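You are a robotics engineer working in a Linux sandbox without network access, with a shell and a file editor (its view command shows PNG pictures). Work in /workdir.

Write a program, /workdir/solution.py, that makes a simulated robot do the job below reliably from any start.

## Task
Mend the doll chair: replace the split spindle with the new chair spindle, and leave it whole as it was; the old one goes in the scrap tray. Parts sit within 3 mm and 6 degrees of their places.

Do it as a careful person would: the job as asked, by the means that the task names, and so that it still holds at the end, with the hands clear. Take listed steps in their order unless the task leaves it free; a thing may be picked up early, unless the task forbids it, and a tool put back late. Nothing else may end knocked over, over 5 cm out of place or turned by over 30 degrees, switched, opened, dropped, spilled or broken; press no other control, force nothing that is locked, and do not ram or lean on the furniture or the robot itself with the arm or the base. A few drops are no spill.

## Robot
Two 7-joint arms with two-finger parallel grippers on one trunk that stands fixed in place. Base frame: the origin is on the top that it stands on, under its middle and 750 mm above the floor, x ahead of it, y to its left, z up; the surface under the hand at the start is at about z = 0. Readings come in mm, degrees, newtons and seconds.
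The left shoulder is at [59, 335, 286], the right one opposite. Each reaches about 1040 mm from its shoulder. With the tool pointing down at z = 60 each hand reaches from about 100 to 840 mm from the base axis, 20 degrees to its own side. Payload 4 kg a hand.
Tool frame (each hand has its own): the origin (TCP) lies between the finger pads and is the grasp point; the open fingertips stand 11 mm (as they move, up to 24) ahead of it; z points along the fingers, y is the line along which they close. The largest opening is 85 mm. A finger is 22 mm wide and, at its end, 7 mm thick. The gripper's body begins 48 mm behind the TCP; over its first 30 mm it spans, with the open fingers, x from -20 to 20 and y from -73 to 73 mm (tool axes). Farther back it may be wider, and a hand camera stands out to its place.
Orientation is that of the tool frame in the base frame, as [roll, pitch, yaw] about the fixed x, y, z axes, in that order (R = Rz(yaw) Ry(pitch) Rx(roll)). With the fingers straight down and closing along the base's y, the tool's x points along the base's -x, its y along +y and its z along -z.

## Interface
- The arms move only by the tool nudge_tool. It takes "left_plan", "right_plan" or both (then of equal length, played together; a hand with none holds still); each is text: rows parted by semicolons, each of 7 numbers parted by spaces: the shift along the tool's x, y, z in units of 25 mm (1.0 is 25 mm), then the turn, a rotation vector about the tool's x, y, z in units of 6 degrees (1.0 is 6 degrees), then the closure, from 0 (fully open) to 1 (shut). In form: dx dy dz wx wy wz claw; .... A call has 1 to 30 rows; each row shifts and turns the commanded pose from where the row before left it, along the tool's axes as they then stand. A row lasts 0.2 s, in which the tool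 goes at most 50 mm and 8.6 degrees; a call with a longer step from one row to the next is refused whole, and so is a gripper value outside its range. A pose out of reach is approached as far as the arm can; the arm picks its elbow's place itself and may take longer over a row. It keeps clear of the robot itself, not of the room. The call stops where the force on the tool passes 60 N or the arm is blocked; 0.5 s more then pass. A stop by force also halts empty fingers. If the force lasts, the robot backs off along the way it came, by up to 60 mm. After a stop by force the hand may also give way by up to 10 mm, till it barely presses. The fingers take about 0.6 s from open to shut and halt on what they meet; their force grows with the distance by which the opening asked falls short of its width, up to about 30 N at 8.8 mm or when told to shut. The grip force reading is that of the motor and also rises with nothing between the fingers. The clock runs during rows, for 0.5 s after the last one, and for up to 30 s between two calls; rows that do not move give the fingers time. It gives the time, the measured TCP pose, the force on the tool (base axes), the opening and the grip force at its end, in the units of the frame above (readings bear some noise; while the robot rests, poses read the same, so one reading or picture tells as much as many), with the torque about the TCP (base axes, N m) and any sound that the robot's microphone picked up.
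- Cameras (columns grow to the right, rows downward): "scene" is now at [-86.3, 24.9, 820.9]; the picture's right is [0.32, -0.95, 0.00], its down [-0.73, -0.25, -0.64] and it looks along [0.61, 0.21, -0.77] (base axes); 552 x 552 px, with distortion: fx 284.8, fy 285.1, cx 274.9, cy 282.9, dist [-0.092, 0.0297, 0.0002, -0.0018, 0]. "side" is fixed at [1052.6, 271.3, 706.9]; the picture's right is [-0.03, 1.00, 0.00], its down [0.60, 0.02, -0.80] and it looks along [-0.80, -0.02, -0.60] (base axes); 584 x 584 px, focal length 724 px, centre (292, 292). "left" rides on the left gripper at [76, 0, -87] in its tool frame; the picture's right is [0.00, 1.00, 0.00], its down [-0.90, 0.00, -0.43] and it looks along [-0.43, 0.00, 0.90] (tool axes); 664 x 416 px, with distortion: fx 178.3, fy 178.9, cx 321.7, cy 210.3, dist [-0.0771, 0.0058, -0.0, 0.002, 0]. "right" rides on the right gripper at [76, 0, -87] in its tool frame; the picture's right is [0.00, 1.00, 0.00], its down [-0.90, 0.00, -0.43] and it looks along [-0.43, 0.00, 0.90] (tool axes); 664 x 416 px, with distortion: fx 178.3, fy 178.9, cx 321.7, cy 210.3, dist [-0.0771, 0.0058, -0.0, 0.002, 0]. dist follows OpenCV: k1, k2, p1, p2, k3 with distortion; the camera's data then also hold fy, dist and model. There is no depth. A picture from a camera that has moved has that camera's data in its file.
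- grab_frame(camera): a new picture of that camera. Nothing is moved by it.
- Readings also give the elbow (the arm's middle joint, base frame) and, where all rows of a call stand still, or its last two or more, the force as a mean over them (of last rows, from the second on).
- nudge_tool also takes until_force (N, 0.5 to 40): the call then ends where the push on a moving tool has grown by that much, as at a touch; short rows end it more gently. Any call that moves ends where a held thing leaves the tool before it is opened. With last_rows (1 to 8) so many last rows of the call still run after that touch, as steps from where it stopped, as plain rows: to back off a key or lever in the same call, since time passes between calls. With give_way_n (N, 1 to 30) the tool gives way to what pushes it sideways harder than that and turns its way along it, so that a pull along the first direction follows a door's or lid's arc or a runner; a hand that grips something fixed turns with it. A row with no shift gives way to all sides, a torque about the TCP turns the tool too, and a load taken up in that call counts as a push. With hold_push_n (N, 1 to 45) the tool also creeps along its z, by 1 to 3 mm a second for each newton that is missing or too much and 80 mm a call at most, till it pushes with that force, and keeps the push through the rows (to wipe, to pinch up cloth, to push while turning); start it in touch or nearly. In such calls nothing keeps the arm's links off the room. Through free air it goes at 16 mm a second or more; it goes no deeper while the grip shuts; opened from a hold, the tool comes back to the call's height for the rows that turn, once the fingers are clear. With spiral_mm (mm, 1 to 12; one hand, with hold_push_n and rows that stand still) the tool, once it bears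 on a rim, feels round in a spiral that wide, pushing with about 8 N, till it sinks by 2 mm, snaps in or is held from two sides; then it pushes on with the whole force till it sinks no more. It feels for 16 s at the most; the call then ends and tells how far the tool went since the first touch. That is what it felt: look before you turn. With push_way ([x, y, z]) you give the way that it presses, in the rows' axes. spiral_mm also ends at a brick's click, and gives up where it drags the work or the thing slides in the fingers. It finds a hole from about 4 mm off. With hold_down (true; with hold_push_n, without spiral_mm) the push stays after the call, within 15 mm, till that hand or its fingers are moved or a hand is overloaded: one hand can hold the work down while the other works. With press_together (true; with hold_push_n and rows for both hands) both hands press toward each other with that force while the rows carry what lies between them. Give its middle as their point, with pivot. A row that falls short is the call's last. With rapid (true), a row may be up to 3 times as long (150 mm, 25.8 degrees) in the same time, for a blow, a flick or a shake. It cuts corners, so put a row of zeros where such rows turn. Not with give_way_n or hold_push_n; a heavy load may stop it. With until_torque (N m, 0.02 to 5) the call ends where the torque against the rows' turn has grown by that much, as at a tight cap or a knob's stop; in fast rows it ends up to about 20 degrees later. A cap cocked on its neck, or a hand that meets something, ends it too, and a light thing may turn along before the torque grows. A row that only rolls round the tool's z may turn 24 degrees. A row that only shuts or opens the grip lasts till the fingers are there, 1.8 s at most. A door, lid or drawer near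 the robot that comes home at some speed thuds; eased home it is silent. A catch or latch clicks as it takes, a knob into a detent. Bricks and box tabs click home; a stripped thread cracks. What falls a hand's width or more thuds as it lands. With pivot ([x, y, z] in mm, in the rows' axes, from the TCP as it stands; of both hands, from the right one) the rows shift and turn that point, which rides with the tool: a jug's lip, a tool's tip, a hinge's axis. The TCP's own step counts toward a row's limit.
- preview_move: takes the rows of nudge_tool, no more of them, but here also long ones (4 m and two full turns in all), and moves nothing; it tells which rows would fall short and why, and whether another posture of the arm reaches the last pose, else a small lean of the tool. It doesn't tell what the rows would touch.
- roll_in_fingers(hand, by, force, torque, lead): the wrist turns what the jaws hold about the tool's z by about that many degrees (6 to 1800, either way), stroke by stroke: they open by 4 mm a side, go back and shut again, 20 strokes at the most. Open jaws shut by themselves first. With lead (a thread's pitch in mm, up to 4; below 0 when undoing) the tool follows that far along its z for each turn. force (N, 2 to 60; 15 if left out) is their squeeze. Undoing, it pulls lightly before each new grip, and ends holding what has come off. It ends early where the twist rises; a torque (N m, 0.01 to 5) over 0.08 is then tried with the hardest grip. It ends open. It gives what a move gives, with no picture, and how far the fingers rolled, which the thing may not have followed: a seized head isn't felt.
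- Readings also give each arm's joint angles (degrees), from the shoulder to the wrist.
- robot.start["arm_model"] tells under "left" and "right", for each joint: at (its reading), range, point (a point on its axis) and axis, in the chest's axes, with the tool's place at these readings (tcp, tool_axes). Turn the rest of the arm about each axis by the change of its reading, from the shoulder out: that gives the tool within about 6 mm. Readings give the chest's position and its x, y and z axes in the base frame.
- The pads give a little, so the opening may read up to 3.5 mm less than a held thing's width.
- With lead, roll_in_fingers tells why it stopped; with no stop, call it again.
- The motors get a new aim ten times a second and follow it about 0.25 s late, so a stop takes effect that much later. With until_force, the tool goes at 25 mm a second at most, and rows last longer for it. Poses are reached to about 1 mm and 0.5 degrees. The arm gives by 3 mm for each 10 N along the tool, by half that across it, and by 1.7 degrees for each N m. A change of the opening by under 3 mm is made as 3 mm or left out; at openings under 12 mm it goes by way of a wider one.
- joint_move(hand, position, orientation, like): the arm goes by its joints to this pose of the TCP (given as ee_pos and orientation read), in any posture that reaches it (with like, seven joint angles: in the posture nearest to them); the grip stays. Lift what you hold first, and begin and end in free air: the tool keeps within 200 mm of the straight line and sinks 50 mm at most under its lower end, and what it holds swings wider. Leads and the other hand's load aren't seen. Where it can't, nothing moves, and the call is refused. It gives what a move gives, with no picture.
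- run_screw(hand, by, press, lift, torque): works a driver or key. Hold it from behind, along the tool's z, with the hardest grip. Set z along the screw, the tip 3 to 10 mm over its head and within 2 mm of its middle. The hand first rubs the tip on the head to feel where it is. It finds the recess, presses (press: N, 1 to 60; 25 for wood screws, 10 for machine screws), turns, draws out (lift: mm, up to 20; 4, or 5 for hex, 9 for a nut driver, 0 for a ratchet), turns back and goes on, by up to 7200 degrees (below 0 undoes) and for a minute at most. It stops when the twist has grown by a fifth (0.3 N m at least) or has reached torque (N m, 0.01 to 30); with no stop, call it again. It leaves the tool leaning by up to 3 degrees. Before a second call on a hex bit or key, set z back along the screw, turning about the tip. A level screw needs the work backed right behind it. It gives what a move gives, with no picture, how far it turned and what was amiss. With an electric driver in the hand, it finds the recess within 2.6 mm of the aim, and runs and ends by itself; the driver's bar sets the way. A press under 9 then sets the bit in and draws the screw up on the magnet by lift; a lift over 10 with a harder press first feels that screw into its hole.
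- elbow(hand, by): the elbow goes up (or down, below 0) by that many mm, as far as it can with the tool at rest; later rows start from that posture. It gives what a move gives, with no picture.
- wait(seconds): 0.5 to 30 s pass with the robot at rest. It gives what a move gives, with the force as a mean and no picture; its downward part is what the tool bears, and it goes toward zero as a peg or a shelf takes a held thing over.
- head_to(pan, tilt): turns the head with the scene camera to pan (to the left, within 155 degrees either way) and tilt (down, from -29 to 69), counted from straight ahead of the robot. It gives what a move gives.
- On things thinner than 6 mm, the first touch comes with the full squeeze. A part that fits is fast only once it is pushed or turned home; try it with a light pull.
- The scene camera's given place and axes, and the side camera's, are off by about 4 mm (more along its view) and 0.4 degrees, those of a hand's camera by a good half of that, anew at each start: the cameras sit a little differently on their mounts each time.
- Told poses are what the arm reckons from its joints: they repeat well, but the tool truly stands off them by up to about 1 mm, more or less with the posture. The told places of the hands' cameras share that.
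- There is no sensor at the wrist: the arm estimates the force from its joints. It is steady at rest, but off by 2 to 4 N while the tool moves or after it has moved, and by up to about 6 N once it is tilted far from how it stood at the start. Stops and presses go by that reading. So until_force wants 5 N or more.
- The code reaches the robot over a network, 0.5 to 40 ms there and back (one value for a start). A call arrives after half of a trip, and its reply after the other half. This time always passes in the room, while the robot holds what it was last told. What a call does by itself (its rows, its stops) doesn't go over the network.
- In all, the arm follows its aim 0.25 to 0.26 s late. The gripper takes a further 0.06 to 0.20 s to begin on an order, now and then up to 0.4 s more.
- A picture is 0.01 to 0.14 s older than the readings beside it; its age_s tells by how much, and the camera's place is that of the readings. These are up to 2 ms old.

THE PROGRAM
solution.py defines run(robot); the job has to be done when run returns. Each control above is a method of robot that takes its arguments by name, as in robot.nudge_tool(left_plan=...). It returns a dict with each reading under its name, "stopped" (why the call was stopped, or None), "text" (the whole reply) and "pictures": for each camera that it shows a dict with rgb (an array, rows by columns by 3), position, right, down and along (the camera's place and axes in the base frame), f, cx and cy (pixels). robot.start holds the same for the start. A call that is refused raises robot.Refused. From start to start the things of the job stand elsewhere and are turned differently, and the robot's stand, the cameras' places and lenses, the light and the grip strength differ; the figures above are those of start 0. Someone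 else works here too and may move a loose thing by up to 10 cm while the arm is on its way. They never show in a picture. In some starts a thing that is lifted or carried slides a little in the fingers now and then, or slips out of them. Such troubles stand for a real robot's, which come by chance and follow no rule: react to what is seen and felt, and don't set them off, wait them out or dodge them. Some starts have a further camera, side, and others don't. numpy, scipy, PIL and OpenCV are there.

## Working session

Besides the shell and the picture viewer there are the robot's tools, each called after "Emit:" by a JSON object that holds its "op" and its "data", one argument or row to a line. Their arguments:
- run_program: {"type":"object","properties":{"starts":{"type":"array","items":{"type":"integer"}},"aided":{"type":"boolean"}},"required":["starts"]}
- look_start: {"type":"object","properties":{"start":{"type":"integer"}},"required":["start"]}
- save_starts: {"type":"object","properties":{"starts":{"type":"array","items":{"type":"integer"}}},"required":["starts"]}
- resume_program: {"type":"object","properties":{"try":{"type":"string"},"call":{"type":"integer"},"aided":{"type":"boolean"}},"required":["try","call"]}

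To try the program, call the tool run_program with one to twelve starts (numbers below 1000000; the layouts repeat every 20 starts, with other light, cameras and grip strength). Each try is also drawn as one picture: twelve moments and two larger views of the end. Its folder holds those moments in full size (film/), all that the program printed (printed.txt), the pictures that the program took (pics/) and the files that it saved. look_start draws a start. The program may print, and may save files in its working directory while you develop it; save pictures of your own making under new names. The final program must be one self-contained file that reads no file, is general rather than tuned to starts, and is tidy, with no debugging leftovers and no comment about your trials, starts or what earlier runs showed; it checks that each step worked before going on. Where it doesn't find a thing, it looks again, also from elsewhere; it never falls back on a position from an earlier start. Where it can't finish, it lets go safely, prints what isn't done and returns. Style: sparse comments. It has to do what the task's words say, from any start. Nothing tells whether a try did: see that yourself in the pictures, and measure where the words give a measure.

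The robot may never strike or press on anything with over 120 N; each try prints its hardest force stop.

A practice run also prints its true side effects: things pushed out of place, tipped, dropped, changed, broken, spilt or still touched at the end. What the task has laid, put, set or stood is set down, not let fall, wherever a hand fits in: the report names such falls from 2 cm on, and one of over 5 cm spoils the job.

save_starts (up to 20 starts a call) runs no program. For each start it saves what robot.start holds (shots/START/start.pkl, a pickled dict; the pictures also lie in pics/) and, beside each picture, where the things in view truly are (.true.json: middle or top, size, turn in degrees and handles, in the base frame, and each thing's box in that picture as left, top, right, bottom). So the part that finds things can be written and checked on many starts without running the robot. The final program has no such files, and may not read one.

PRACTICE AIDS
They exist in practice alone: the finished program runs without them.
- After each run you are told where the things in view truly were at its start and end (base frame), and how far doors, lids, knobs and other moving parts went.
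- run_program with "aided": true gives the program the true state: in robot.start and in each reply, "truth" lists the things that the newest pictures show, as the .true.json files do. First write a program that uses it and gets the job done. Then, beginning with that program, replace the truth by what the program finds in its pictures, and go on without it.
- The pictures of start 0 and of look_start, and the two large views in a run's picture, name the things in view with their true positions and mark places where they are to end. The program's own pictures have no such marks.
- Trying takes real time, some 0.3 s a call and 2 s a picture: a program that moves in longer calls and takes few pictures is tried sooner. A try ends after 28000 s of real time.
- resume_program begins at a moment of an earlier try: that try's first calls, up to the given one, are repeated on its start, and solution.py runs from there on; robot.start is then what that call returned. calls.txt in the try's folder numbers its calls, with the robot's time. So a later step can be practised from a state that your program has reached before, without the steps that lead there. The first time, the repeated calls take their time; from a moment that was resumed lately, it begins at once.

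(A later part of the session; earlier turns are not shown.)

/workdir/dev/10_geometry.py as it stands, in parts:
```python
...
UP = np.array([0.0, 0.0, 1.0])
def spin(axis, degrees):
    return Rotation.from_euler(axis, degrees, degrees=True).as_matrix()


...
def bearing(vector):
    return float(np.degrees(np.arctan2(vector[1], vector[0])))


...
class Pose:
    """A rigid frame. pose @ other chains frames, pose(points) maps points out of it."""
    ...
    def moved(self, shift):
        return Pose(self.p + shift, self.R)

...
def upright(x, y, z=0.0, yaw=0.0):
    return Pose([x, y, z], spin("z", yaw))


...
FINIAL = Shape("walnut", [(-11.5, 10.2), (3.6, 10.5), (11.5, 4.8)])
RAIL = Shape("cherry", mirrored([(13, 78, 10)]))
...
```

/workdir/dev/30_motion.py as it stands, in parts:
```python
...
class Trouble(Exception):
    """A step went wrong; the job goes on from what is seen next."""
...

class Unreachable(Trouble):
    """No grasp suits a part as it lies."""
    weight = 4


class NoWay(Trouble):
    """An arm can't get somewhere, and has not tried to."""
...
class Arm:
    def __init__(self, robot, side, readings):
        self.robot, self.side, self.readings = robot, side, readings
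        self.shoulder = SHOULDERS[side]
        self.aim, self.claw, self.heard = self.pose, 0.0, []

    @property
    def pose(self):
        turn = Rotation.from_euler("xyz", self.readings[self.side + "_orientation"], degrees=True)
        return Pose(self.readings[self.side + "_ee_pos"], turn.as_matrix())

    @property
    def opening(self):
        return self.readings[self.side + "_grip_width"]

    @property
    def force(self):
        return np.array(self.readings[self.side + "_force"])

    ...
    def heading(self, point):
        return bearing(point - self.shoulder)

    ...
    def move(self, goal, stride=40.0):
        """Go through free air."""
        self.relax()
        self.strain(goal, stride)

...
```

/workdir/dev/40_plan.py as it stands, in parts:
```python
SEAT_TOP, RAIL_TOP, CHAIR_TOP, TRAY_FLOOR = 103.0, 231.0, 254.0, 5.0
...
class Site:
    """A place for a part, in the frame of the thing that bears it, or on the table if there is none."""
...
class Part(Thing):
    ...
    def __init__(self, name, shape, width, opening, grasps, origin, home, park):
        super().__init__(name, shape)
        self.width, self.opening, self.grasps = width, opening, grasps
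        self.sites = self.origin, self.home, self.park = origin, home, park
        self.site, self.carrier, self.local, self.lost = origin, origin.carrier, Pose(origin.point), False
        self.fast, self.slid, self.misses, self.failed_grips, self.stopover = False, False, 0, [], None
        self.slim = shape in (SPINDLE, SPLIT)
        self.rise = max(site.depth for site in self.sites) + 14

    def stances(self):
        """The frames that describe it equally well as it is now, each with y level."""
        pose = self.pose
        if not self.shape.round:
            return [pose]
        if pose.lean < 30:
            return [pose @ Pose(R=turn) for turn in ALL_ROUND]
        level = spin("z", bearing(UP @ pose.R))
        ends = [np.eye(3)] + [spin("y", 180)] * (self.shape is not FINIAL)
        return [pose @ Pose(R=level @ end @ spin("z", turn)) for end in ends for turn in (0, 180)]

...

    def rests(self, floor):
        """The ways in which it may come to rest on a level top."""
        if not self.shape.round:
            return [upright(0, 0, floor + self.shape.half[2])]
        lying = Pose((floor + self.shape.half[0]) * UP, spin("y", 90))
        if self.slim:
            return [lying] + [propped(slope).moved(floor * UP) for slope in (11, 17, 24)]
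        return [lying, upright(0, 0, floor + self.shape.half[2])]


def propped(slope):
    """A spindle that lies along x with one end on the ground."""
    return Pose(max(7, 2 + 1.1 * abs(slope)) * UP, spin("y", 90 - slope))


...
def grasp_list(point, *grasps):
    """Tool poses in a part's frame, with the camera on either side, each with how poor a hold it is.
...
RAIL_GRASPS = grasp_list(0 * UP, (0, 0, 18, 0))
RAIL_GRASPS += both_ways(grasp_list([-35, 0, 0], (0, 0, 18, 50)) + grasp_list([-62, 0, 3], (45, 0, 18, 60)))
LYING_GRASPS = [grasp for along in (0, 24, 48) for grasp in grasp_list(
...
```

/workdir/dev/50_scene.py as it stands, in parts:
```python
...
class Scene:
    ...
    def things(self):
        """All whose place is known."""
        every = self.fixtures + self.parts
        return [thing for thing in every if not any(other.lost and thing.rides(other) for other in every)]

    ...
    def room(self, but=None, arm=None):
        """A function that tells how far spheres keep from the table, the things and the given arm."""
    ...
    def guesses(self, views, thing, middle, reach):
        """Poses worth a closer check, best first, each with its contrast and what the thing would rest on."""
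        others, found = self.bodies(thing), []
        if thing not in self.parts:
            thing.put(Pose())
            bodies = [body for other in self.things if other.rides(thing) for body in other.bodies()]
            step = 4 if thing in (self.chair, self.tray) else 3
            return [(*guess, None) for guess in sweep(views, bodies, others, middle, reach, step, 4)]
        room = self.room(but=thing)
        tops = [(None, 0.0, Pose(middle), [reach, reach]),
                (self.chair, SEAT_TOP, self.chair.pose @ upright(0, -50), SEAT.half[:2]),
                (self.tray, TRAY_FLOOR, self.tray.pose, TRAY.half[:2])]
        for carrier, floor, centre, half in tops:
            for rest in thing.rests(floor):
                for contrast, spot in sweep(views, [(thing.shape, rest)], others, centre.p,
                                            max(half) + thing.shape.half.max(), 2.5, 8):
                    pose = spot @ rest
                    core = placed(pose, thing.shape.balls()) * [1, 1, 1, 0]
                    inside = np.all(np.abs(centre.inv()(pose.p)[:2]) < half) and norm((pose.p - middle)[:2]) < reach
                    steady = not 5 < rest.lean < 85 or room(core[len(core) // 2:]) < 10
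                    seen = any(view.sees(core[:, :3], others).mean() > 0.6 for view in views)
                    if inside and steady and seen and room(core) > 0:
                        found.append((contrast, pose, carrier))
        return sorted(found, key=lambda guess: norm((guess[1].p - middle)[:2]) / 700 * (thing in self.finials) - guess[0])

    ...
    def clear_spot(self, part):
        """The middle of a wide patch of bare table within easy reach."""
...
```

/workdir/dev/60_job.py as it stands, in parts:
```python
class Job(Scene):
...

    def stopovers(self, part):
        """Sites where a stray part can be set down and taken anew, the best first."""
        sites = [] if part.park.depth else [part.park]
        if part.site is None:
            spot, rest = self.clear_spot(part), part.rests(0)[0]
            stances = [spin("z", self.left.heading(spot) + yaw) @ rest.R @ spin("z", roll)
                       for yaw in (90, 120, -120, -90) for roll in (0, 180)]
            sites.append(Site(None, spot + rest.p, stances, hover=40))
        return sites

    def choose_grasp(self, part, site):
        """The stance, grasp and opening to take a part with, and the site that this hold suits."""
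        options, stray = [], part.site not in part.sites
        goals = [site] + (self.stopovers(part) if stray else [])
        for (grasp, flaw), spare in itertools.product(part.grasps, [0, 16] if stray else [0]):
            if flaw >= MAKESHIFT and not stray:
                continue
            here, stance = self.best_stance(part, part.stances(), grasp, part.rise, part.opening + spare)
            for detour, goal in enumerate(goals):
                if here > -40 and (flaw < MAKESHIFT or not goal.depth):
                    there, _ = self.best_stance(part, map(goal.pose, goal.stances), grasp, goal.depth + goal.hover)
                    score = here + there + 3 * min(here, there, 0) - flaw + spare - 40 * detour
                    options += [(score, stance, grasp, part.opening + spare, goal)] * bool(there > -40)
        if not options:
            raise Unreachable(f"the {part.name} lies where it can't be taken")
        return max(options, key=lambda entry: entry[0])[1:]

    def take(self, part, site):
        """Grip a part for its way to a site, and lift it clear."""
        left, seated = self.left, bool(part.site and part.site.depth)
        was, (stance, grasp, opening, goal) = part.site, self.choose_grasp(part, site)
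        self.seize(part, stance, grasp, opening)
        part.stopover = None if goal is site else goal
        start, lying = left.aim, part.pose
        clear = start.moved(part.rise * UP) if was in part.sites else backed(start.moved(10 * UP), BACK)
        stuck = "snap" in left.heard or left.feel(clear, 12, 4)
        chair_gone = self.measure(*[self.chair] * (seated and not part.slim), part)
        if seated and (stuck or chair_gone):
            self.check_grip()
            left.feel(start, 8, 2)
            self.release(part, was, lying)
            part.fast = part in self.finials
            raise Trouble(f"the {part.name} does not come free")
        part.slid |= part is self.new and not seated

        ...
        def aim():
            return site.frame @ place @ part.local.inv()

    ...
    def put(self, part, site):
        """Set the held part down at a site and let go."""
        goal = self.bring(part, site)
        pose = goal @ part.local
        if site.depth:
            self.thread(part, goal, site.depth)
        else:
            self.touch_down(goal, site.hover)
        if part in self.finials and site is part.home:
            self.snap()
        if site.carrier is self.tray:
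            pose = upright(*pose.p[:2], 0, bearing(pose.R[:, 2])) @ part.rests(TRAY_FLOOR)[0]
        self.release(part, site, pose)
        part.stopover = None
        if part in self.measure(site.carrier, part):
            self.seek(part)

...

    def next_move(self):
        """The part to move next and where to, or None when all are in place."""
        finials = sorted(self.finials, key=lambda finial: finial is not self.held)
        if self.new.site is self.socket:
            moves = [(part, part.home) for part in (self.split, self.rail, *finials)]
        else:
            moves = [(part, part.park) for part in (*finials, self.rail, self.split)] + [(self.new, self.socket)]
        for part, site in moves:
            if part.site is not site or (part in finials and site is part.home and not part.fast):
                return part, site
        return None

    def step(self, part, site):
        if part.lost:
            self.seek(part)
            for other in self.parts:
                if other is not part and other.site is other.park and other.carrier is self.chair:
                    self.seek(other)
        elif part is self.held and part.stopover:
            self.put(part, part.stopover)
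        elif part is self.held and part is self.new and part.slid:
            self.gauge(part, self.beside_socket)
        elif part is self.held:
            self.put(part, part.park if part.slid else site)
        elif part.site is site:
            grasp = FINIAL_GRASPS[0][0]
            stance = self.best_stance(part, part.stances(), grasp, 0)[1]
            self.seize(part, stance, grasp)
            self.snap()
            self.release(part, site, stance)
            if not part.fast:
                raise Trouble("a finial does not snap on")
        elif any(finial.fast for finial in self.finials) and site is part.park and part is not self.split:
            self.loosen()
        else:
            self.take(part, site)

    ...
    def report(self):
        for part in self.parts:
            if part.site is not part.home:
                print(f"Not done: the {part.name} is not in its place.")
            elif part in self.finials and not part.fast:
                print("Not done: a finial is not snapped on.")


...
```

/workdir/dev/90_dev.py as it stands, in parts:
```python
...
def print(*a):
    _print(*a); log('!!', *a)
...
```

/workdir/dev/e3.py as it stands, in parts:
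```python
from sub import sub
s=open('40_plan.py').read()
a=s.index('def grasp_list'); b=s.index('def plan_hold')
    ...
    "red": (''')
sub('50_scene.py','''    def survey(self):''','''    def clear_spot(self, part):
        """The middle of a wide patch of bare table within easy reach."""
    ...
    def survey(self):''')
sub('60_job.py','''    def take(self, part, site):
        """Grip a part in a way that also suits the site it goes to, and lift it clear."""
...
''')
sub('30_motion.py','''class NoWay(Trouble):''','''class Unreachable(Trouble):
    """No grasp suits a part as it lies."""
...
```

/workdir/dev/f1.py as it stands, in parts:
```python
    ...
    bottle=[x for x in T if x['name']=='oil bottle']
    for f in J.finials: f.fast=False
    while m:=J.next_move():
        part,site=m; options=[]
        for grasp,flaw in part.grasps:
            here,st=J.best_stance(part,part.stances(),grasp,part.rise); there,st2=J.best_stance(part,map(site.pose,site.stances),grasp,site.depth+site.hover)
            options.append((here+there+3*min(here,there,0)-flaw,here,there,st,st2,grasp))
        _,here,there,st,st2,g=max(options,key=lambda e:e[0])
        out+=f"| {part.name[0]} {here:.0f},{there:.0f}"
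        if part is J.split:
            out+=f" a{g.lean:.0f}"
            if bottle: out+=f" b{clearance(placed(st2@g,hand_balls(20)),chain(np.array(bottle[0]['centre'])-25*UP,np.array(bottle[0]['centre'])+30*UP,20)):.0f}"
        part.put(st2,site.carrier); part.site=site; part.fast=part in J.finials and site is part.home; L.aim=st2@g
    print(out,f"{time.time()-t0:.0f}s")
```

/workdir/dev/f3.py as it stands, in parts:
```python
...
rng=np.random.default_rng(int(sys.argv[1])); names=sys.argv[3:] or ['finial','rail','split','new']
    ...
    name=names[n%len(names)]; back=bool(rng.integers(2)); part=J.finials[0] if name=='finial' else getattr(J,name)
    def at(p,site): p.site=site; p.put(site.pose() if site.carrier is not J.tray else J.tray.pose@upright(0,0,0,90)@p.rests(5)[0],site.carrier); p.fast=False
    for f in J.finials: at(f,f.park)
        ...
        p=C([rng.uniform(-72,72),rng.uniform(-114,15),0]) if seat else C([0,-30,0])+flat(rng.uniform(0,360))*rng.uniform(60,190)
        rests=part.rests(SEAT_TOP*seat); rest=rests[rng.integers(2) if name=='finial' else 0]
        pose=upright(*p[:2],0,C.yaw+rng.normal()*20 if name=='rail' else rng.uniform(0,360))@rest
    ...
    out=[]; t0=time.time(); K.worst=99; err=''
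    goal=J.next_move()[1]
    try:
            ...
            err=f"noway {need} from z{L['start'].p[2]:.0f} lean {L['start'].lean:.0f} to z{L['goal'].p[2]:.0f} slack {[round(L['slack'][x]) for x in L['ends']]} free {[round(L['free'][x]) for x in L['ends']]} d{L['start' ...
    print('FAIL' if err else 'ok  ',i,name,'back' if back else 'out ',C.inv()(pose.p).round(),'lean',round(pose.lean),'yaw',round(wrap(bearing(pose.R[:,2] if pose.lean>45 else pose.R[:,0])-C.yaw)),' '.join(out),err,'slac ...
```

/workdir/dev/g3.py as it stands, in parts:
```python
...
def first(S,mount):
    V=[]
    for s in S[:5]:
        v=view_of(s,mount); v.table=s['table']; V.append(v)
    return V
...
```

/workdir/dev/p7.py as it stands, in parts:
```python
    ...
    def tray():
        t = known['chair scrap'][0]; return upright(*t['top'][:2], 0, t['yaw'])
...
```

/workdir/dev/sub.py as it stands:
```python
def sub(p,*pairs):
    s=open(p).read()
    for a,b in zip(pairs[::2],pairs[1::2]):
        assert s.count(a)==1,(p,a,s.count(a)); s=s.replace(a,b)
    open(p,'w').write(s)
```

Emit:
{"op": "run_program", "data": {
  "starts": [54,55,57,60,62,64],
  "aided": true
}}

```text
start 54: the program ran to its end; ended at 480 s after 262 calls; force stops 0; side effects: none; picture: runs/032_start54/film.png
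truly, at the start (base frame, mm): doll chair middle [595.0, 267.0, 122.0], turned -12.0 degrees; chair spindle middle [576.0, 322.0, 154.0], turned -12.0 degrees; chair spindle middle [407.0, 402.0, 71.0], turned 17.0 degrees; chair spindle middle [634.0, 310.0, 154.0], turned -12.0 degrees; crest rail middle [605.0, 316.0, 218.0], turned -12.0 degrees; walnut finial middle [546.0, 329.0, 243.0], turned -12.0 degrees; walnut finial middle [664.0, 304.0, 243.0], turned -12.0 degrees; split spindle middle [605.0, 316.0, 154.0], turned -12.0 degrees; chair scrap top [394.0, 207.0, 5.0], turned -145.0 degrees; oil bottle middle [407.0, -25.0, 45.0], turned 45.0 degrees; spindle holder middle [407.0, 402.0, 10.0], turned 17.0 degrees
truly, at the end (base frame, mm): doll chair middle [595.0, 268.0, 122.0], turned -12.0 degrees; chair spindle middle [575.0, 323.0, 154.0], turned -12.0 degrees; chair spindle middle [407.0, 402.0, 71.0], turned 17.0 degrees; chair spindle middle [634.0, 311.0, 154.0], turned -12.0 degrees; crest rail middle [584.0, 215.0, 116.0], turned -13.0 degrees; walnut finial middle [341.0, 585.0, 10.0], turned -137.0 degrees; walnut finial middle [641.0, 269.0, 115.0], turned 35.0 degrees; split spindle middle [605.0, 317.0, 154.0], turned -12.0 degrees; chair scrap top [394.0, 207.0, 5.0], turned -145.0 degrees; oil bottle middle [407.0, -25.0, 45.0], turned 45.0 degrees; wax brush middle [353.0, -80.0, 20.0], turned 45.0 degrees; beeswax tin middle [293.0, -140.0, 15.0], turned 45.0 degrees
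Trouble: the finial slipped out of the fingers
Trouble: the crest rail slipped out of the fingers
Trouble: the finial could not be gripped
Trouble: the finial lies where it can't be taken
Trouble: the finial lies where it can't be taken
Trouble: the finial lies where it can't be taken
Not done: the finial is not in its place.
Not done: the finial is not in its place.
Not done: the crest rail is not in its place.
Not done: the split spindle is not in its place.
Not done: the new spindle is not in its place.

start 55: the program ran to its end; ended at 458 s after 196 calls; force stops 0; side effects: chair finial0 on the floor; picture: runs/032_start55/film.png
truly, at the start (base frame, mm): doll chair middle [559.0, 286.0, 122.0], turned 6.0 degrees; chair spindle middle [524.0, 332.0, 154.0], turned 6.0 degrees; chair spindle middle [554.0, 505.0, 71.0], turned 44.0 degrees; chair spindle middle [584.0, 339.0, 154.0], turned 6.0 degrees; crest rail middle [554.0, 335.0, 218.0], turned 6.0 degrees; walnut finial middle [494.0, 329.0, 243.0], turned 6.0 degrees; walnut finial middle [614.0, 342.0, 243.0], turned 6.0 degrees; split spindle middle [554.0, 335.0, 154.0], turned 6.0 degrees; chair scrap top [349.0, 425.0, 5.0], turned 20.0 degrees; oil bottle middle [478.0, -25.0, 45.0], turned 45.0 degrees; wax brush middle [424.0, -80.0, 20.0], turned 45.0 degrees; oak gift tray middle [284.0, 53.0, 15.0], turned 45.0 degrees; beeswax tin middle [363.0, -140.0, 15.0], turned 45.0 degrees
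truly, at the end (base frame, mm): doll chair middle [560.0, 286.0, 122.0], turned 6.0 degrees; chair spindle middle [525.0, 332.0, 154.0], turned 6.0 degrees; chair spindle middle [554.0, 505.0, 71.0], turned 44.0 degrees; chair spindle middle [584.0, 339.0, 154.0], turned 6.0 degrees; crest rail middle [555.0, 336.0, 218.0], turned 6.0 degrees; walnut finial middle [-264.0, -153.0, -740.0], turned -157.0 degrees; walnut finial middle [614.0, 342.0, 244.0], turned 6.0 degrees; split spindle middle [554.0, 335.0, 154.0], turned 6.0 degrees; chair scrap top [349.0, 425.0, 5.0], turned 20.0 degrees; spindle holder middle [554.0, 505.0, 10.0], turned 44.0 degrees; beeswax tin middle [363.0, -140.0, 15.0], turned 45.0 degrees; wax brush middle [424.0, -80.0, 20.0], turned 45.0 degrees; oil bottle middle [478.0, -25.0, 45.0], turned 45.0 degrees
Trouble: the finial slipped out of the fingers
Trouble: the finial was not found
Trouble: the finial was not found
Trouble: the finial was not found
Trouble: the finial was not found
Not done: the finial is not in its place.
Not done: a finial is not snapped on.
Not done: the split spindle is not in its place.
Not done: the new spindle is not in its place.

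start 57: the program ran to its end; ended at 666 s after 346 calls; force stops 0; side effects: none; picture: runs/032_start57/film.png
truly, at the start (base frame, mm): doll chair middle [544.0, 318.0, 122.0], turned 54.0 degrees; chair spindle middle [485.0, 322.0, 154.0], turned 54.0 degrees; chair spindle middle [517.0, 492.0, 71.0], turned 69.0 degrees; chair spindle middle [520.0, 371.0, 154.0], turned 54.0 degrees; crest rail middle [503.0, 347.0, 218.0], turned 54.0 degrees; walnut finial middle [468.0, 298.0, 243.0], turned 54.0 degrees; walnut finial middle [538.0, 395.0, 243.0], turned 54.0 degrees; split spindle middle [503.0, 347.0, 154.0], turned 54.0 degrees; chair scrap top [355.0, 406.0, 5.0], turned 23.0 degrees; oil bottle middle [478.0, -25.0, 45.0], turned 45.0 degrees; wax brush middle [424.0, -80.0, 20.0], turned 45.0 degrees; oak gift tray middle [284.0, 53.0, 15.0], turned 45.0 degrees; beeswax tin middle [363.0, -140.0, 15.0], turned 45.0 degrees
truly, at the end (base frame, mm): doll chair middle [544.0, 318.0, 122.0], turned 54.0 degrees; chair spindle middle [486.0, 322.0, 154.0], turned 54.0 degrees; chair spindle middle [517.0, 492.0, 71.0], turned 69.0 degrees; chair spindle middle [520.0, 371.0, 154.0], turned 55.0 degrees; crest rail middle [562.0, 304.0, 139.0], turned 54.0 degrees; walnut finial middle [535.0, 268.0, 115.0], turned -38.0 degrees; walnut finial middle [587.0, 341.0, 115.0], turned 77.0 degrees; split spindle middle [503.0, 347.0, 154.0], turned 55.0 degrees; chair scrap top [355.0, 406.0, 5.0], turned 23.0 degrees; spindle holder middle [517.0, 492.0, 10.0], turned 69.0 degrees; beeswax tin middle [363.0, -140.0, 15.0], turned 45.0 degrees; wax brush middle [424.0, -80.0, 20.0], turned 45.0 degrees; oil bottle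 middle [478.0, -25.0, 45.0], turned 45.0 degrees; scrap tray middle [355.0, 406.0, 15.0], turned 23.0 degrees
Trouble: the finial slipped out of the fingers
Trouble: the crest rail slipped out of the fingers
Trouble: the crest rail was not found
Trouble: the crest rail was not found
Trouble: the crest rail was not found
Trouble: the crest rail was not found
Not done: the finial is not in its place.
Not done: the finial is not in its place.
Not done: the crest rail is not in its place.
Not done: the split spindle is not in its place.
Not done: the new spindle is not in its place.

start 60: the program ran to its end; ended at 619 s after 318 calls; force stops 0; side effects: chair finial0 on the floor; chair finial1 on the floor; picture: runs/032_start60/film.png
truly, at the start (base frame, mm): doll chair middle [594.0, 217.0, 122.0], turned 54.0 degrees; chair spindle middle [536.0, 223.0, 154.0], turned 54.0 degrees; chair spindle middle [571.0, 433.0, 71.0], turned 63.0 degrees; chair spindle middle [572.0, 271.0, 154.0], turned 54.0 degrees; crest rail middle [554.0, 247.0, 218.0], turned 54.0 degrees; walnut finial middle [518.0, 199.0, 243.0], turned 54.0 degrees; walnut finial middle [590.0, 295.0, 243.0], turned 54.0 degrees; split spindle middle [554.0, 247.0, 154.0], turned 54.0 degrees; chair scrap top [459.0, 346.0, 5.0], turned 130.0 degrees; oil bottle middle [407.0, -25.0, 45.0], turned 45.0 degrees; wax brush middle [353.0, -80.0, 20.0], turned 45.0 degrees; beeswax tin middle [293.0, -140.0, 15.0], turned 45.0 degrees; oak gift tray middle [213.0, 53.0, 15.0], turned 45.0 degrees
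truly, at the end (base frame, mm): doll chair middle [594.0, 218.0, 122.0], turned 53.0 degrees; chair spindle middle [537.0, 225.0, 154.0], turned 53.0 degrees; chair spindle middle [571.0, 433.0, 71.0], turned 63.0 degrees; chair spindle middle [573.0, 272.0, 154.0], turned 53.0 degrees; crest rail middle [623.0, 217.0, 113.0], turned 60.0 degrees; walnut finial middle [558.0, 198.0, -740.0], turned -108.0 degrees; walnut finial middle [450.0, -161.0, -740.0], turned 27.0 degrees; split spindle middle [555.0, 249.0, 154.0], turned 53.0 degrees; chair scrap top [459.0, 346.0, 5.0], turned 130.0 degrees; scrap tray middle [459.0, 346.0, 15.0], turned 130.0 degrees; oil bottle middle [407.0, -25.0, 45.0], turned 45.0 degrees; spindle holder middle [571.0, 433.0, 10.0], turned 63.0 degrees; wax brush middle [353.0, -80.0, 20.0], turned 45.0 degrees; beeswax tin middle [293.0, -140.0, 15.0], turned 45.0 degrees
Trouble: the finial slipped out of the fingers
Trouble: the crest rail slipped out of the fingers
Trouble: the crest rail was not found
Trouble: the crest rail was not found
Trouble: the crest rail was not found
Trouble: the crest rail was not found
Not done: the finial is not in its place.
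Not done: the finial is not in its place.
Not done: the crest rail is not in its place.
Not done: the split spindle is not in its place.
Not done: the new spindle is not in its place.

start 62: the program ran to its end; ended at 378 s after 223 calls; force stops 0; side effects: none; picture: runs/032_start62/film.png
truly, at the start (base frame, mm): doll chair middle [478.0, 459.0, 122.0], turned 93.0 degrees; chair spindle middle [429.0, 426.0, 154.0], turned 93.0 degrees; chair spindle middle [587.0, 583.0, 71.0], turned 66.0 degrees; chair spindle middle [426.0, 486.0, 154.0], turned 93.0 degrees; crest rail middle [428.0, 456.0, 218.0], turned 93.0 degrees; walnut finial middle [431.0, 396.0, 243.0], turned 93.0 degrees; walnut finial middle [425.0, 516.0, 243.0], turned 93.0 degrees; split spindle middle [428.0, 456.0, 154.0], turned 93.0 degrees; chair scrap top [599.0, 245.0, 5.0], turned 19.0 degrees; oil bottle middle [513.0, 10.0, 45.0], turned 45.0 degrees; oak gift tray middle [319.0, 88.0, 15.0], turned 45.0 degrees; wax brush middle [459.0, -45.0, 20.0], turned 45.0 degrees; beeswax tin middle [399.0, -105.0, 15.0], turned 45.0 degrees
truly, at the end (base frame, mm): doll chair middle [478.0, 459.0, 122.0], turned 93.0 degrees; chair spindle middle [429.0, 426.0, 154.0], turned 93.0 degrees; chair spindle middle [587.0, 583.0, 71.0], turned 66.0 degrees; chair spindle middle [426.0, 486.0, 154.0], turned 93.0 degrees; crest rail middle [458.0, 458.0, 116.0], turned 93.0 degrees; walnut finial middle [501.0, 416.0, 115.0], turned 34.0 degrees; walnut finial middle [497.0, 505.0, 115.0], turned 51.0 degrees; split spindle middle [428.0, 456.0, 154.0], turned 93.0 degrees; chair scrap top [599.0, 245.0, 5.0], turned 19.0 degrees; spindle holder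 middle [587.0, 583.0, 10.0], turned 66.0 degrees; beeswax tin middle [399.0, -105.0, 15.0], turned 45.0 degrees; wax brush middle [459.0, -45.0, 20.0], turned 45.0 degrees
Trouble: the finial slipped out of the fingers
Trouble: the crest rail slipped out of the fingers
Trouble: the crest rail lies where it can't be taken
Trouble: the crest rail lies where it can't be taken
Trouble: the crest rail lies where it can't be taken
Trouble: the crest rail lies where it can't be taken
Not done: the finial is not in its place.
Not done: the finial is not in its place.
Not done: the crest rail is not in its place.
Not done: the split spindle is not in its place.
Not done: the new spindle is not in its place.

start 64: the program ran to its end; ended at 197 s after 108 calls; force stops 0; side effects: none; picture: runs/032_start64/film.png
truly, at the start (base frame, mm): doll chair middle [675.0, 288.0, 122.0], turned 117.0 degrees; chair spindle middle [644.0, 239.0, 154.0], turned 117.0 degrees; chair spindle middle [561.0, 438.0, 71.0], turned 6.0 degrees; chair spindle middle [617.0, 293.0, 154.0], turned 117.0 degrees; crest rail middle [630.0, 266.0, 218.0], turned 117.0 degrees; walnut finial middle [657.0, 212.0, 243.0], turned 117.0 degrees; walnut finial middle [604.0, 319.0, 243.0], turned 117.0 degrees; split spindle middle [630.0, 266.0, 154.0], turned 117.0 degrees; chair scrap top [457.0, 380.0, 5.0], turned 52.0 degrees; oil bottle middle [513.0, 10.0, 45.0], turned 45.0 degrees; wax brush middle [459.0, -45.0, 20.0], turned 45.0 degrees; oak gift tray middle [319.0, 88.0, 15.0], turned 45.0 degrees; beeswax tin middle [399.0, -105.0, 15.0], turned 45.0 degrees; scrap tray middle [457.0, 380.0, 15.0], turned 52.0 degrees; spindle holder middle [561.0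, 438.0, 10.0], turned 6.0 degrees
truly, at the end (base frame, mm): doll chair middle [675.0, 288.0, 122.0], turned 117.0 degrees; chair spindle middle [644.0, 239.0, 154.0], turned 117.0 degrees; chair spindle middle [561.0, 438.0, 71.0], turned 6.0 degrees; chair spindle middle [617.0, 292.0, 154.0], turned 117.0 degrees; crest rail middle [630.0, 265.0, 218.0], turned 117.0 degrees; walnut finial middle [685.0, 274.0, 115.0], turned -88.0 degrees; walnut finial middle [604.0, 319.0, 244.0], turned 117.0 degrees; split spindle middle [631.0, 266.0, 154.0], turned 117.0 degrees; chair scrap top [457.0, 380.0, 5.0], turned 52.0 degrees; beeswax tin middle [399.0, -105.0, 15.0], turned 45.0 degrees; spindle holder middle [561.0, 438.0, 10.0], turned 6.0 degrees; scrap tray middle [457.0, 380.0, 15.0], turned 52.0 degrees; wax brush middle [459.0, -45.0, 20.0], turned 45.0 degrees
Trouble: the finial slipped out of the fingers
Trouble: the finial lies where it can't be taken
Trouble: the finial lies where it can't be taken
Trouble: the finial lies where it can't be taken
Trouble: the finial lies where it can't be taken
Not done: the finial is not in its place.
Not done: a finial is not snapped on.
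Not done: the split spindle is not in its place.
Not done: the new spindle is not in its place.
```

```bash
cd /workdir/dev; for s in 54 64; do echo == $s; grep -A200 DROP /workdir/runs/032_start$s/log.txt | grep -v "seek\|leads" | cut -c1-170 | head -52; done; grep -B6 -A8 "slipped" /workdir/runs/029_start63/log.txt | cut -c1-200;  grep -B5 -A2 "slipped" /workdir/runs/024_start43/log.txt | cut -c1-200 | head -12
```

```text
== 54
DROP finial 73 [546.6 256.2 184.5] chair [-44.6 -71.4 184.5]
!! Trouble: the finial slipped out of the fingers
step 73 139.3 finial  -> (-45, -71, 114.5) w 0.0 [-15  36 -39  85  23  67  29]
  ? detect finial 2 0.08 [518.9 329.5  11.5] 0 e [ 28.1 -73.5 103.5]
  ? detect finial 2 0.61 [547.  255.9 114.5] 0 e [0.  0.1 0.5]
step 93 177.2 finial  -> (45, -71, 114.5) w 40.0 [-22  40 -54  84  33  73  84]
    16 chair s0.49 d0.3/0.0 e[ 0.4  0.3 -0. ] finia s0.46 d0.3/0.0 e[ 0.2 -0.3 -0. ]
    17 chair s0.47 d0.1/0.1 e[ 0.3  0.4 -0. ] finia* s0.41 d1.2/0.0 e[-0.2 -0.1  0.3]
step 110 196.6 finial held -> (45, -71, 114.5) w 19.6 [-14  50 -50  44  36  96  98]
    18 chair s0.69 d0.3/0.0 e[-0.1  0.5  0. ] finia* s0.50 d0.2/0.0 e[ 0.4 -1.1  0.8]
      # 117 208.0 nudge stopped in row 13 (left hand): touch
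    19 chair s0.53 d0.2/0.1 e[0.1 0.2 0. ] finia s0.52 d0.2/0.0 e[ 0.9 -1.   0.5]
step 121 211.0 crest rail  -> (0, -102, 116.0) w 37.6 [ -8  48 -37  66  28  74  30]
    20 chair s0.64 d0.2/0.1 e[0. 0. 0.] crest s0.66 d0.1/0.2 e[-0.   0.2  0. ]
    21 chair s0.65 d0.2/0.1 e[ 0.2 -0.2  0. ] crest* s0.75 d0.5/0.3 e[ 0.1 -0.5  0.2]
step 133 226.3 crest rail held -> (0, -102, 116.0) w 20.0 [-13  37 -29  62  17  85  -1]
DROP crest rail 136 [587.4 232.  172.4] chair [  0.2 -86.9 172.4]
!! Trouble: the crest rail slipped out of the fingers
step 136 231.1 crest rail  -> (0, -102, 116.0) w 0.0 [ -5  40 -28  76  19  69 -13]
  ? detect crest rail 2 0.04 [602.3 315.9 218. ] 0 e [ -16.3  -87.9 -102. ]
  ? detect crest rail 2 0.65 [586.  227.9 116. ] 0 e [-0.   0.1  0. ]
  ? detect finial 2 0.68 [550.9 276.2 114.5] 0 e [ 0.1 -0.2  0.5]
  ? detect finial 2 0.26 [638.2 240.4 114.5] 0 e [ 2.8 28.6  0.5]
  ? detect finial 2 0.07 [684.2 302.   11.5] 0 e [-43.2 -33.  103.5]
  ? detect finial 2 0.61 [641.  268.8 114.5] 0 e [0.  0.2 0.5]
step 188 331.8 finial  -> (-45, -71, 114.5) w 39.6 [-20  59 -73  62  55  92  83]
  ? detect: grasp finial at [-45. -51. 114.] no 5 lean 45 open 54 to [340. 585.  10.] free -1.5 1s
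    38 chair s0.14 d0.0/0.0 e[ 0.2 -0.2  0. ] finia s0.26 d1.2/0.0 e[ 1.3 -0.2  0.5]
  ? detect chair 2 True 0.47 [604.8 317.1   0. ] 0 e [ 0.3 -0.2  0. ] 4s
      # 207 373.5 nudge stopped in row 7 (left hand): touch
!! Trouble: the finial could not be gripped
step 208 374.6 finial  -> (-45, -71, 114.5) w 53.6 [38 42  0 87 42 77 46]
  ? detect finial 2 0.08 [552.6 349.8  11.5] 0 e [ -1.6 -73.8 103.5]
  ? detect finial 2 0.72 [550.6 275.9 114.5] 0 e [0.4 0.1 0.5]
step 230 417.9 finial  -> (-45, -71, 114.5) w 39.6 [  0  30 -10  85   5  66  79]
  ? detect: grasp finial at [-45. -51. 114.] no 4 lean 45 open 38 to [340. 585.  10.] free -1.5 2s
    47 chair s0.28 d0.1/0.1 e[ 0.1 -0.1  0. ] finia s0.61 d0.9/0.1 e[ 0.2 -0.8  0.5]
    48 finia* s0.34 d3.3/0.0 e[ 0.3 -0.4  0. ]
step 246 450.4 finial held -> (-45, -71, 114.5) w 19.6 [  38   43    2   87   42   74 -131]
    49 finia* s0.32 d0.1/0.0 e[-0.1  0.1  0.2]
      # 257 472.6 nudge stopped in row 26 (left hand): touch
    50 finia s0.31 d3.3/0.5 e[ 2.7 -2.8 -0.5]
step 261 475.8 finial  -> (-45, -71, 114.5) w 37.6 [-76  50   2 103 -41  65 -23]
!! Trouble: the finial lies where it can't be taken
step 261 475.8 finial  -> (-45, -71, 114.5) w 37.6 [-76  50   2 103 -41  65 -23]
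!! Trouble: the finial lies where it can't be taken
step 261 475.8 finial  -> (-45, -71, 114.5) w 37.6 [-76  50   2 103 -41  65 -23]
!! Trouble: the finial lies where it can't be taken
!! Not done: the finial is not in its place.
!! Not done: the finial is not in its place.
!! Not done: the crest rail is not in its place.
!! Not done: the split spindle is not in its place.
== 64
DROP finial 87 [686.5 235.1 270. ] chair [-53.3 -36.3 270. ]
!! Trouble: the finial slipped out of the fingers
step 87 148.0 finial  -> (-45, -71, 114.5) w 0.0 [ 14  50  18  34 -14  97 -98]
  ? detect finial 2 0.07 [669.  192.1  10.5] 90 e [ 16.   81.9 104.5]
  ? detect finial 2 0.38 [682.8 274.  113.5] 90 e [ 2.2 -0.   1.5]
step 107 190.8 finial  -> (-45, -71, 114.5) w 39.9 [ -2  52 -22  46  17  85 107]
!! Trouble: the finial lies where it can't be taken
step 107 190.8 finial  -> (-45, -71, 114.5) w 39.9 [ -2  52 -22  46  17  85 107]
!! Trouble: the finial lies where it can't be taken
step 107 190.8 finial  -> (-45, -71, 114.5) w 39.9 [ -2  52 -22  46  17  85 107]
!! Trouble: the finial lies where it can't be taken
step 107 190.8 finial  -> (-45, -71, 114.5) w 39.9 [ -2  52 -22  46  17  85 107]
!! Trouble: the finial lies where it can't be taken
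!! Not done: the finial is not in its place.
!! Not done: a finial is not snapped on.
!! Not done: the split spindle is not in its place.
!! Not done: the new spindle is not in its place.
end 108 197.1 cpu 55 mount [-0.5 -1.   2.6]
```

```bash
cd /workdir/dev; python3 - <<'EOF'
from sub import sub
sub('40_plan.py','''        self.fast, self.slid, self.misses, self.failed_grips, self.stopover = False, False, 0, [], None
''','''        self.fast = self.slid = self.out_of_reach = False
        self.misses, self.failed_grips, self.stopover = 0, [], None
''','''    def stances(self):''','''    @property
    def done(self):
        return self.site is self.home and (self.fast or self.shape is not FINIAL)

    def stances(self):''')
s=open('40_plan.py').read(); a=s.index('    def rests(self, floor):'); b=s.index('def propped(')
s=s[:a]+'''    def rests(self):
        """The ways in which it stays put on level ground, the handiest first."""
        standing, lying = Pose(self.shape.half[2] * UP), Pose(self.shape.half[0] * UP, spin("y", 90))
        return [standing] * (not self.slim) + [lying] * self.shape.round

    def landings(self):
        """The ways in which it may end a fall, on the ground or on other things."""
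        if self.slim:
            return self.rests() + [propped(slope) for slope in (11, 17, 24)]
        return self.rests() + [self.rests()[0].moved(2 * FINIAL.half[2] * UP)] * (self.shape is RAIL)


'''+s[b:]
open('40_plan.py','w').write(s)
sub('40_plan.py','grasp_list([-62, 0, 3], (45, 0, 18, 60))','grasp_list([-69, 0, 3], (35, 0, 17, 60), (50, 0, 17, 62))')
sub('50_scene.py','''            for rest in thing.rests(floor):
''','''            for rest in (landing.moved(floor * UP) for landing in thing.landings()):
''','''steady = not 5 < rest.lean < 85 or room(core[len(core) // 2:]) < 10''','''steady = room(core[len(core) // 2:]) < thing.shape.half.min() + 4''')
s=open('60_job.py').read(); a=s.index('    def stopovers'); b=s.index('    def choose_grasp')
s=s[:a]+'''    def stopovers(self, part):
        """Sites where a stray part can be set down and taken anew, the best first."""
        sites, spot = [part.park] * (not part.park.depth), self.clear_spot(part)
        for rest in part.rests():
            if part.site and abs(part.pose.lean - rest.lean) < 45:
                break
            stances = [spin("z", self.left.heading(spot) + yaw) @ rest.R @ spin("z", roll)
                       for yaw in (60, 90, 120, -120, -90, -60) for roll in (0, 180)]
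            sites.append(Site(None, spot + rest.p, stances, hover=40))
        return sites

'''+s[b:]
a=s.index('    def next_move'); b=s.index('    def step')
s=s[:a]+'''    def next_move(self):
        """The part to move next and where to, or None when all are in place."""
        aside = [*self.finials, self.rail] * (not self.new.done)
        moves = [(part, part.park) for part in aside if part.site is part.home or not (part.site or part.out_of_reach)]
        moves += [(part, part.home) for part in (self.split, self.new, self.rail, *self.finials) if not part.done]
        return min(moves, key=lambda move: (move[0] is not self.held, move[0] in self.finials and move[0].out_of_reach),
                   default=None)

'''+s[b:]
open('60_job.py','w').write(s)
sub('60_job.py','''        if not options:
            raise Unreachable(''','''        part.out_of_reach = stray and not options
        if not options:
            raise Trouble(''',
'@ part.rests(TRAY_FLOOR)[0]','@ part.rests()[0]','pose = upright(*pose.p[:2], 0, bearing(pose.R[:, 2]))','pose = upright(*pose.p[:2], TRAY_FLOOR, bearing(pose.R[:, 2]))',
'''        part.stopover = None
        if part in''','''        for other in self.parts:
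            other.stopover, other.out_of_reach = None, False
        if part in''',
'''            if part.site is not part.home:
                print(f"Not done: the {part.name} is not in its place.")
            elif part in self.finials and not part.fast:
                print("Not done: a finial is not snapped on.")''','''            if not part.done:
                print(f"Not done: the {part.name} is not {'snapped on' if part.site is part.home else 'in its place'}.")''')
sub('30_motion.py','''class Unreachable(Trouble):
    """No grasp suits a part as it lies."""
    weight = 4


''','')
sub('f3.py',"J.tray.pose@upright(0,0,0,90)@p.rests(5)[0]","J.tray.pose@upright(0,0,5,90)@p.rests()[0]","rests=part.rests(SEAT_TOP*seat); rest=rests[rng.integers(2) if name=='finial' else 0]","rests=part.rests(); rest=rests[rng.integers(len(rests))].moved(SEAT_TOP*seat*UP)")
s=open('f3.py').read(); a=s.index("    goal=J.next_move()[1]"); b=s.index("    print('FAIL'")
s=s[:a]+'''    for f in J.finials: f.fast=False
    errs=[]
    for _ in range(40):
        m=J.next_move()
        if not m or (part.done and len(out)): break
        try:
            J.step(*m)
            if m[0] is part: out.append(f'{J.left.aim.lean:.0f}'+('' if J.held else 'L' if not part.site.carrier else 'P' if part.site is not part.home else '.'))
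        except Trouble as e:
            errs.append(str(e)); out.append('x' if m[0] is part else 'X')
            if len(errs)>8: err=errs[-1]; break
    else: err='LOOP'
'''+s[b:]
open('f3.py','w').write(s)
EOF
export OMP_NUM_THREADS=1; (timeout 550 python3 f3.py 2 120 finial rail > o0.txt 2>&1 &  timeout 550 python3 f3.py 3 140 > o1.txt 2>&1; wait); cat o0.txt o1.txt | awk '{c[$3" "$1]++} END{for(k in c)print k,c[k]}' | sort; cat o0.txt o1.txt | grep -v "^ok" | sort -k3,3 | sed 's/ lies where it/ /; s/slack [-0-9]* [0-9]*s//; s/the left hand has//; s/  */ /g; s/x x x x x x/../' | cut -c6-170
```

```text
finial FAIL 14
finial ok 81
new FAIL 4
new ok 31
rail FAIL 17
rail ok 78
split FAIL 4
split ok 31
0 finial back [-40. -21. 114.] lean 90 yaw -101 .. x x x the finial can't be taken 
0 finial out [ 61. -38. 114.] lean 90 yaw 11 .. x x x the finial can't be taken 
1 finial back [ 143. -107. 10.] lean 90 yaw 127 0 0L 45 45P .. x x x no free way 
1 finial back [-25. 86. 10.] lean 90 yaw 40 .. x x x the finial can't be taken 
1 finial out [ 135. -149. 10.] lean 90 yaw 86 0 0L 45 45P .. x x x no free way 
1 finial out [-50. -76. 114.] lean 90 yaw -11 45 45P X X X X X X X X X the crest rail can't be taken 
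1 finial out [-54. -60. 114.] lean 90 yaw 176 45 45P X X X X X X X X X the crest rail can't be taken 
10 finial out [ 6. -144. 10.] lean 90 yaw 26 .. x x x the finial can't be taken 
10 finial out [-91. -81. 10.] lean 90 yaw -71 .. x x x the finial can't be taken 
13 finial out [ 13. -29. 114.] lean 90 yaw 19 25 .. x x x no free way 
16 finial out [ 12. -137. 11.] lean 90 yaw 46 .. x x x the finial can't be taken 
17 finial back [ 5. -136. 10.] lean 90 yaw 154 .. x x x the finial can't be taken 
7 finial back [ 54. -144. 10.] lean 90 yaw -125 .. x x x the finial can't be taken 
9 finial out [-60. 67. 10.] lean 90 yaw 50 .. x x x the finial can't be taken 
2 new back [126. 44. 7.] lean 90 yaw -51 25 25L .. x x x the new spindle can't be taken 
2 new out [ -2. -29. 110.] lean 90 yaw 166 0 0L .. x x x the new spindle can't be taken 
2 new out [56. 64. 7.] lean 90 yaw 144 0 0L .. x x x the new spindle can't be taken 
6 new out [ -8. -134. 7.] lean 90 yaw -178 .. x x x the new spindle can't be taken 
0 rail out [ 54. -24. 116.] lean 0 yaw 1 .. x x x the crest rail can't be taken 
1 rail out [ 15. -159. 13.] lean 0 yaw -5 .. x x x the crest rail can't be taken 
10 rail out [-26. 58. 13.] lean 0 yaw -7 .. x x x the crest rail can't be taken 
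11 rail back [ 21. -24. 116.] lean 0 yaw -4 .. x x x the crest rail can't be taken 
11 rail back [49. 50. 13.] lean 0 yaw 1 .. x x x the crest rail can't be taken 
13 rail back [ 80. -179. 13.] lean 0 yaw -2 .. x x x the crest rail can't be taken 
14 rail out [ -20. -137. 13.] lean 0 yaw 5 .. x x x the crest rail can't be taken 
16 rail back [ 43. -49. 116.] lean 0 yaw 0 .. x x x the crest rail can't be taken 
16 rail out [75. 30. 13.] lean 0 yaw -19 .. x x x the crest rail can't be taken 
18 rail back [ 18. -27. 116.] lean 0 yaw -2 .. x x x the crest rail can't be taken 
18 rail out [58. 43. 13.] lean 0 yaw -6 .. x x x the crest rail can't be taken 
4 rail back [-36. 47. 13.] lean 0 yaw 6 .. x x x the crest rail can't be taken 
5 rail out [27. 59. 13.] lean 0 yaw -3 .. x x x the crest rail can't be taken 
6 rail back [ -43. -173. 13.] lean 0 yaw 3 .. x x x the crest rail can't be taken 
7 rail back [ 13. -43. 116.] lean 0 yaw 6 .. x x x the crest rail can't be taken 
9 rail back [ -32. -148. 13.] lean 0 yaw 3 .. x x x the crest rail can't be taken 
9 rail back [ 51. -31. 116.] lean 0 yaw 7 .. x x x the crest rail can't be taken 
16 split back [ -34. -134. 7.] lean 90 yaw -179 .. x x x the split spindle can't be taken 
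4 split back [-92. -57. 7.] lean 90 yaw 85 .. x x x the split spindle can't be taken 
6 split out [106. -76. 7.] lean 90 yaw 68 .. x x x the split spindle can't be taken 
9 split out [107. -82. 7.] lean 90 yaw -106 .. x x x the split spindle can't be taken 
```

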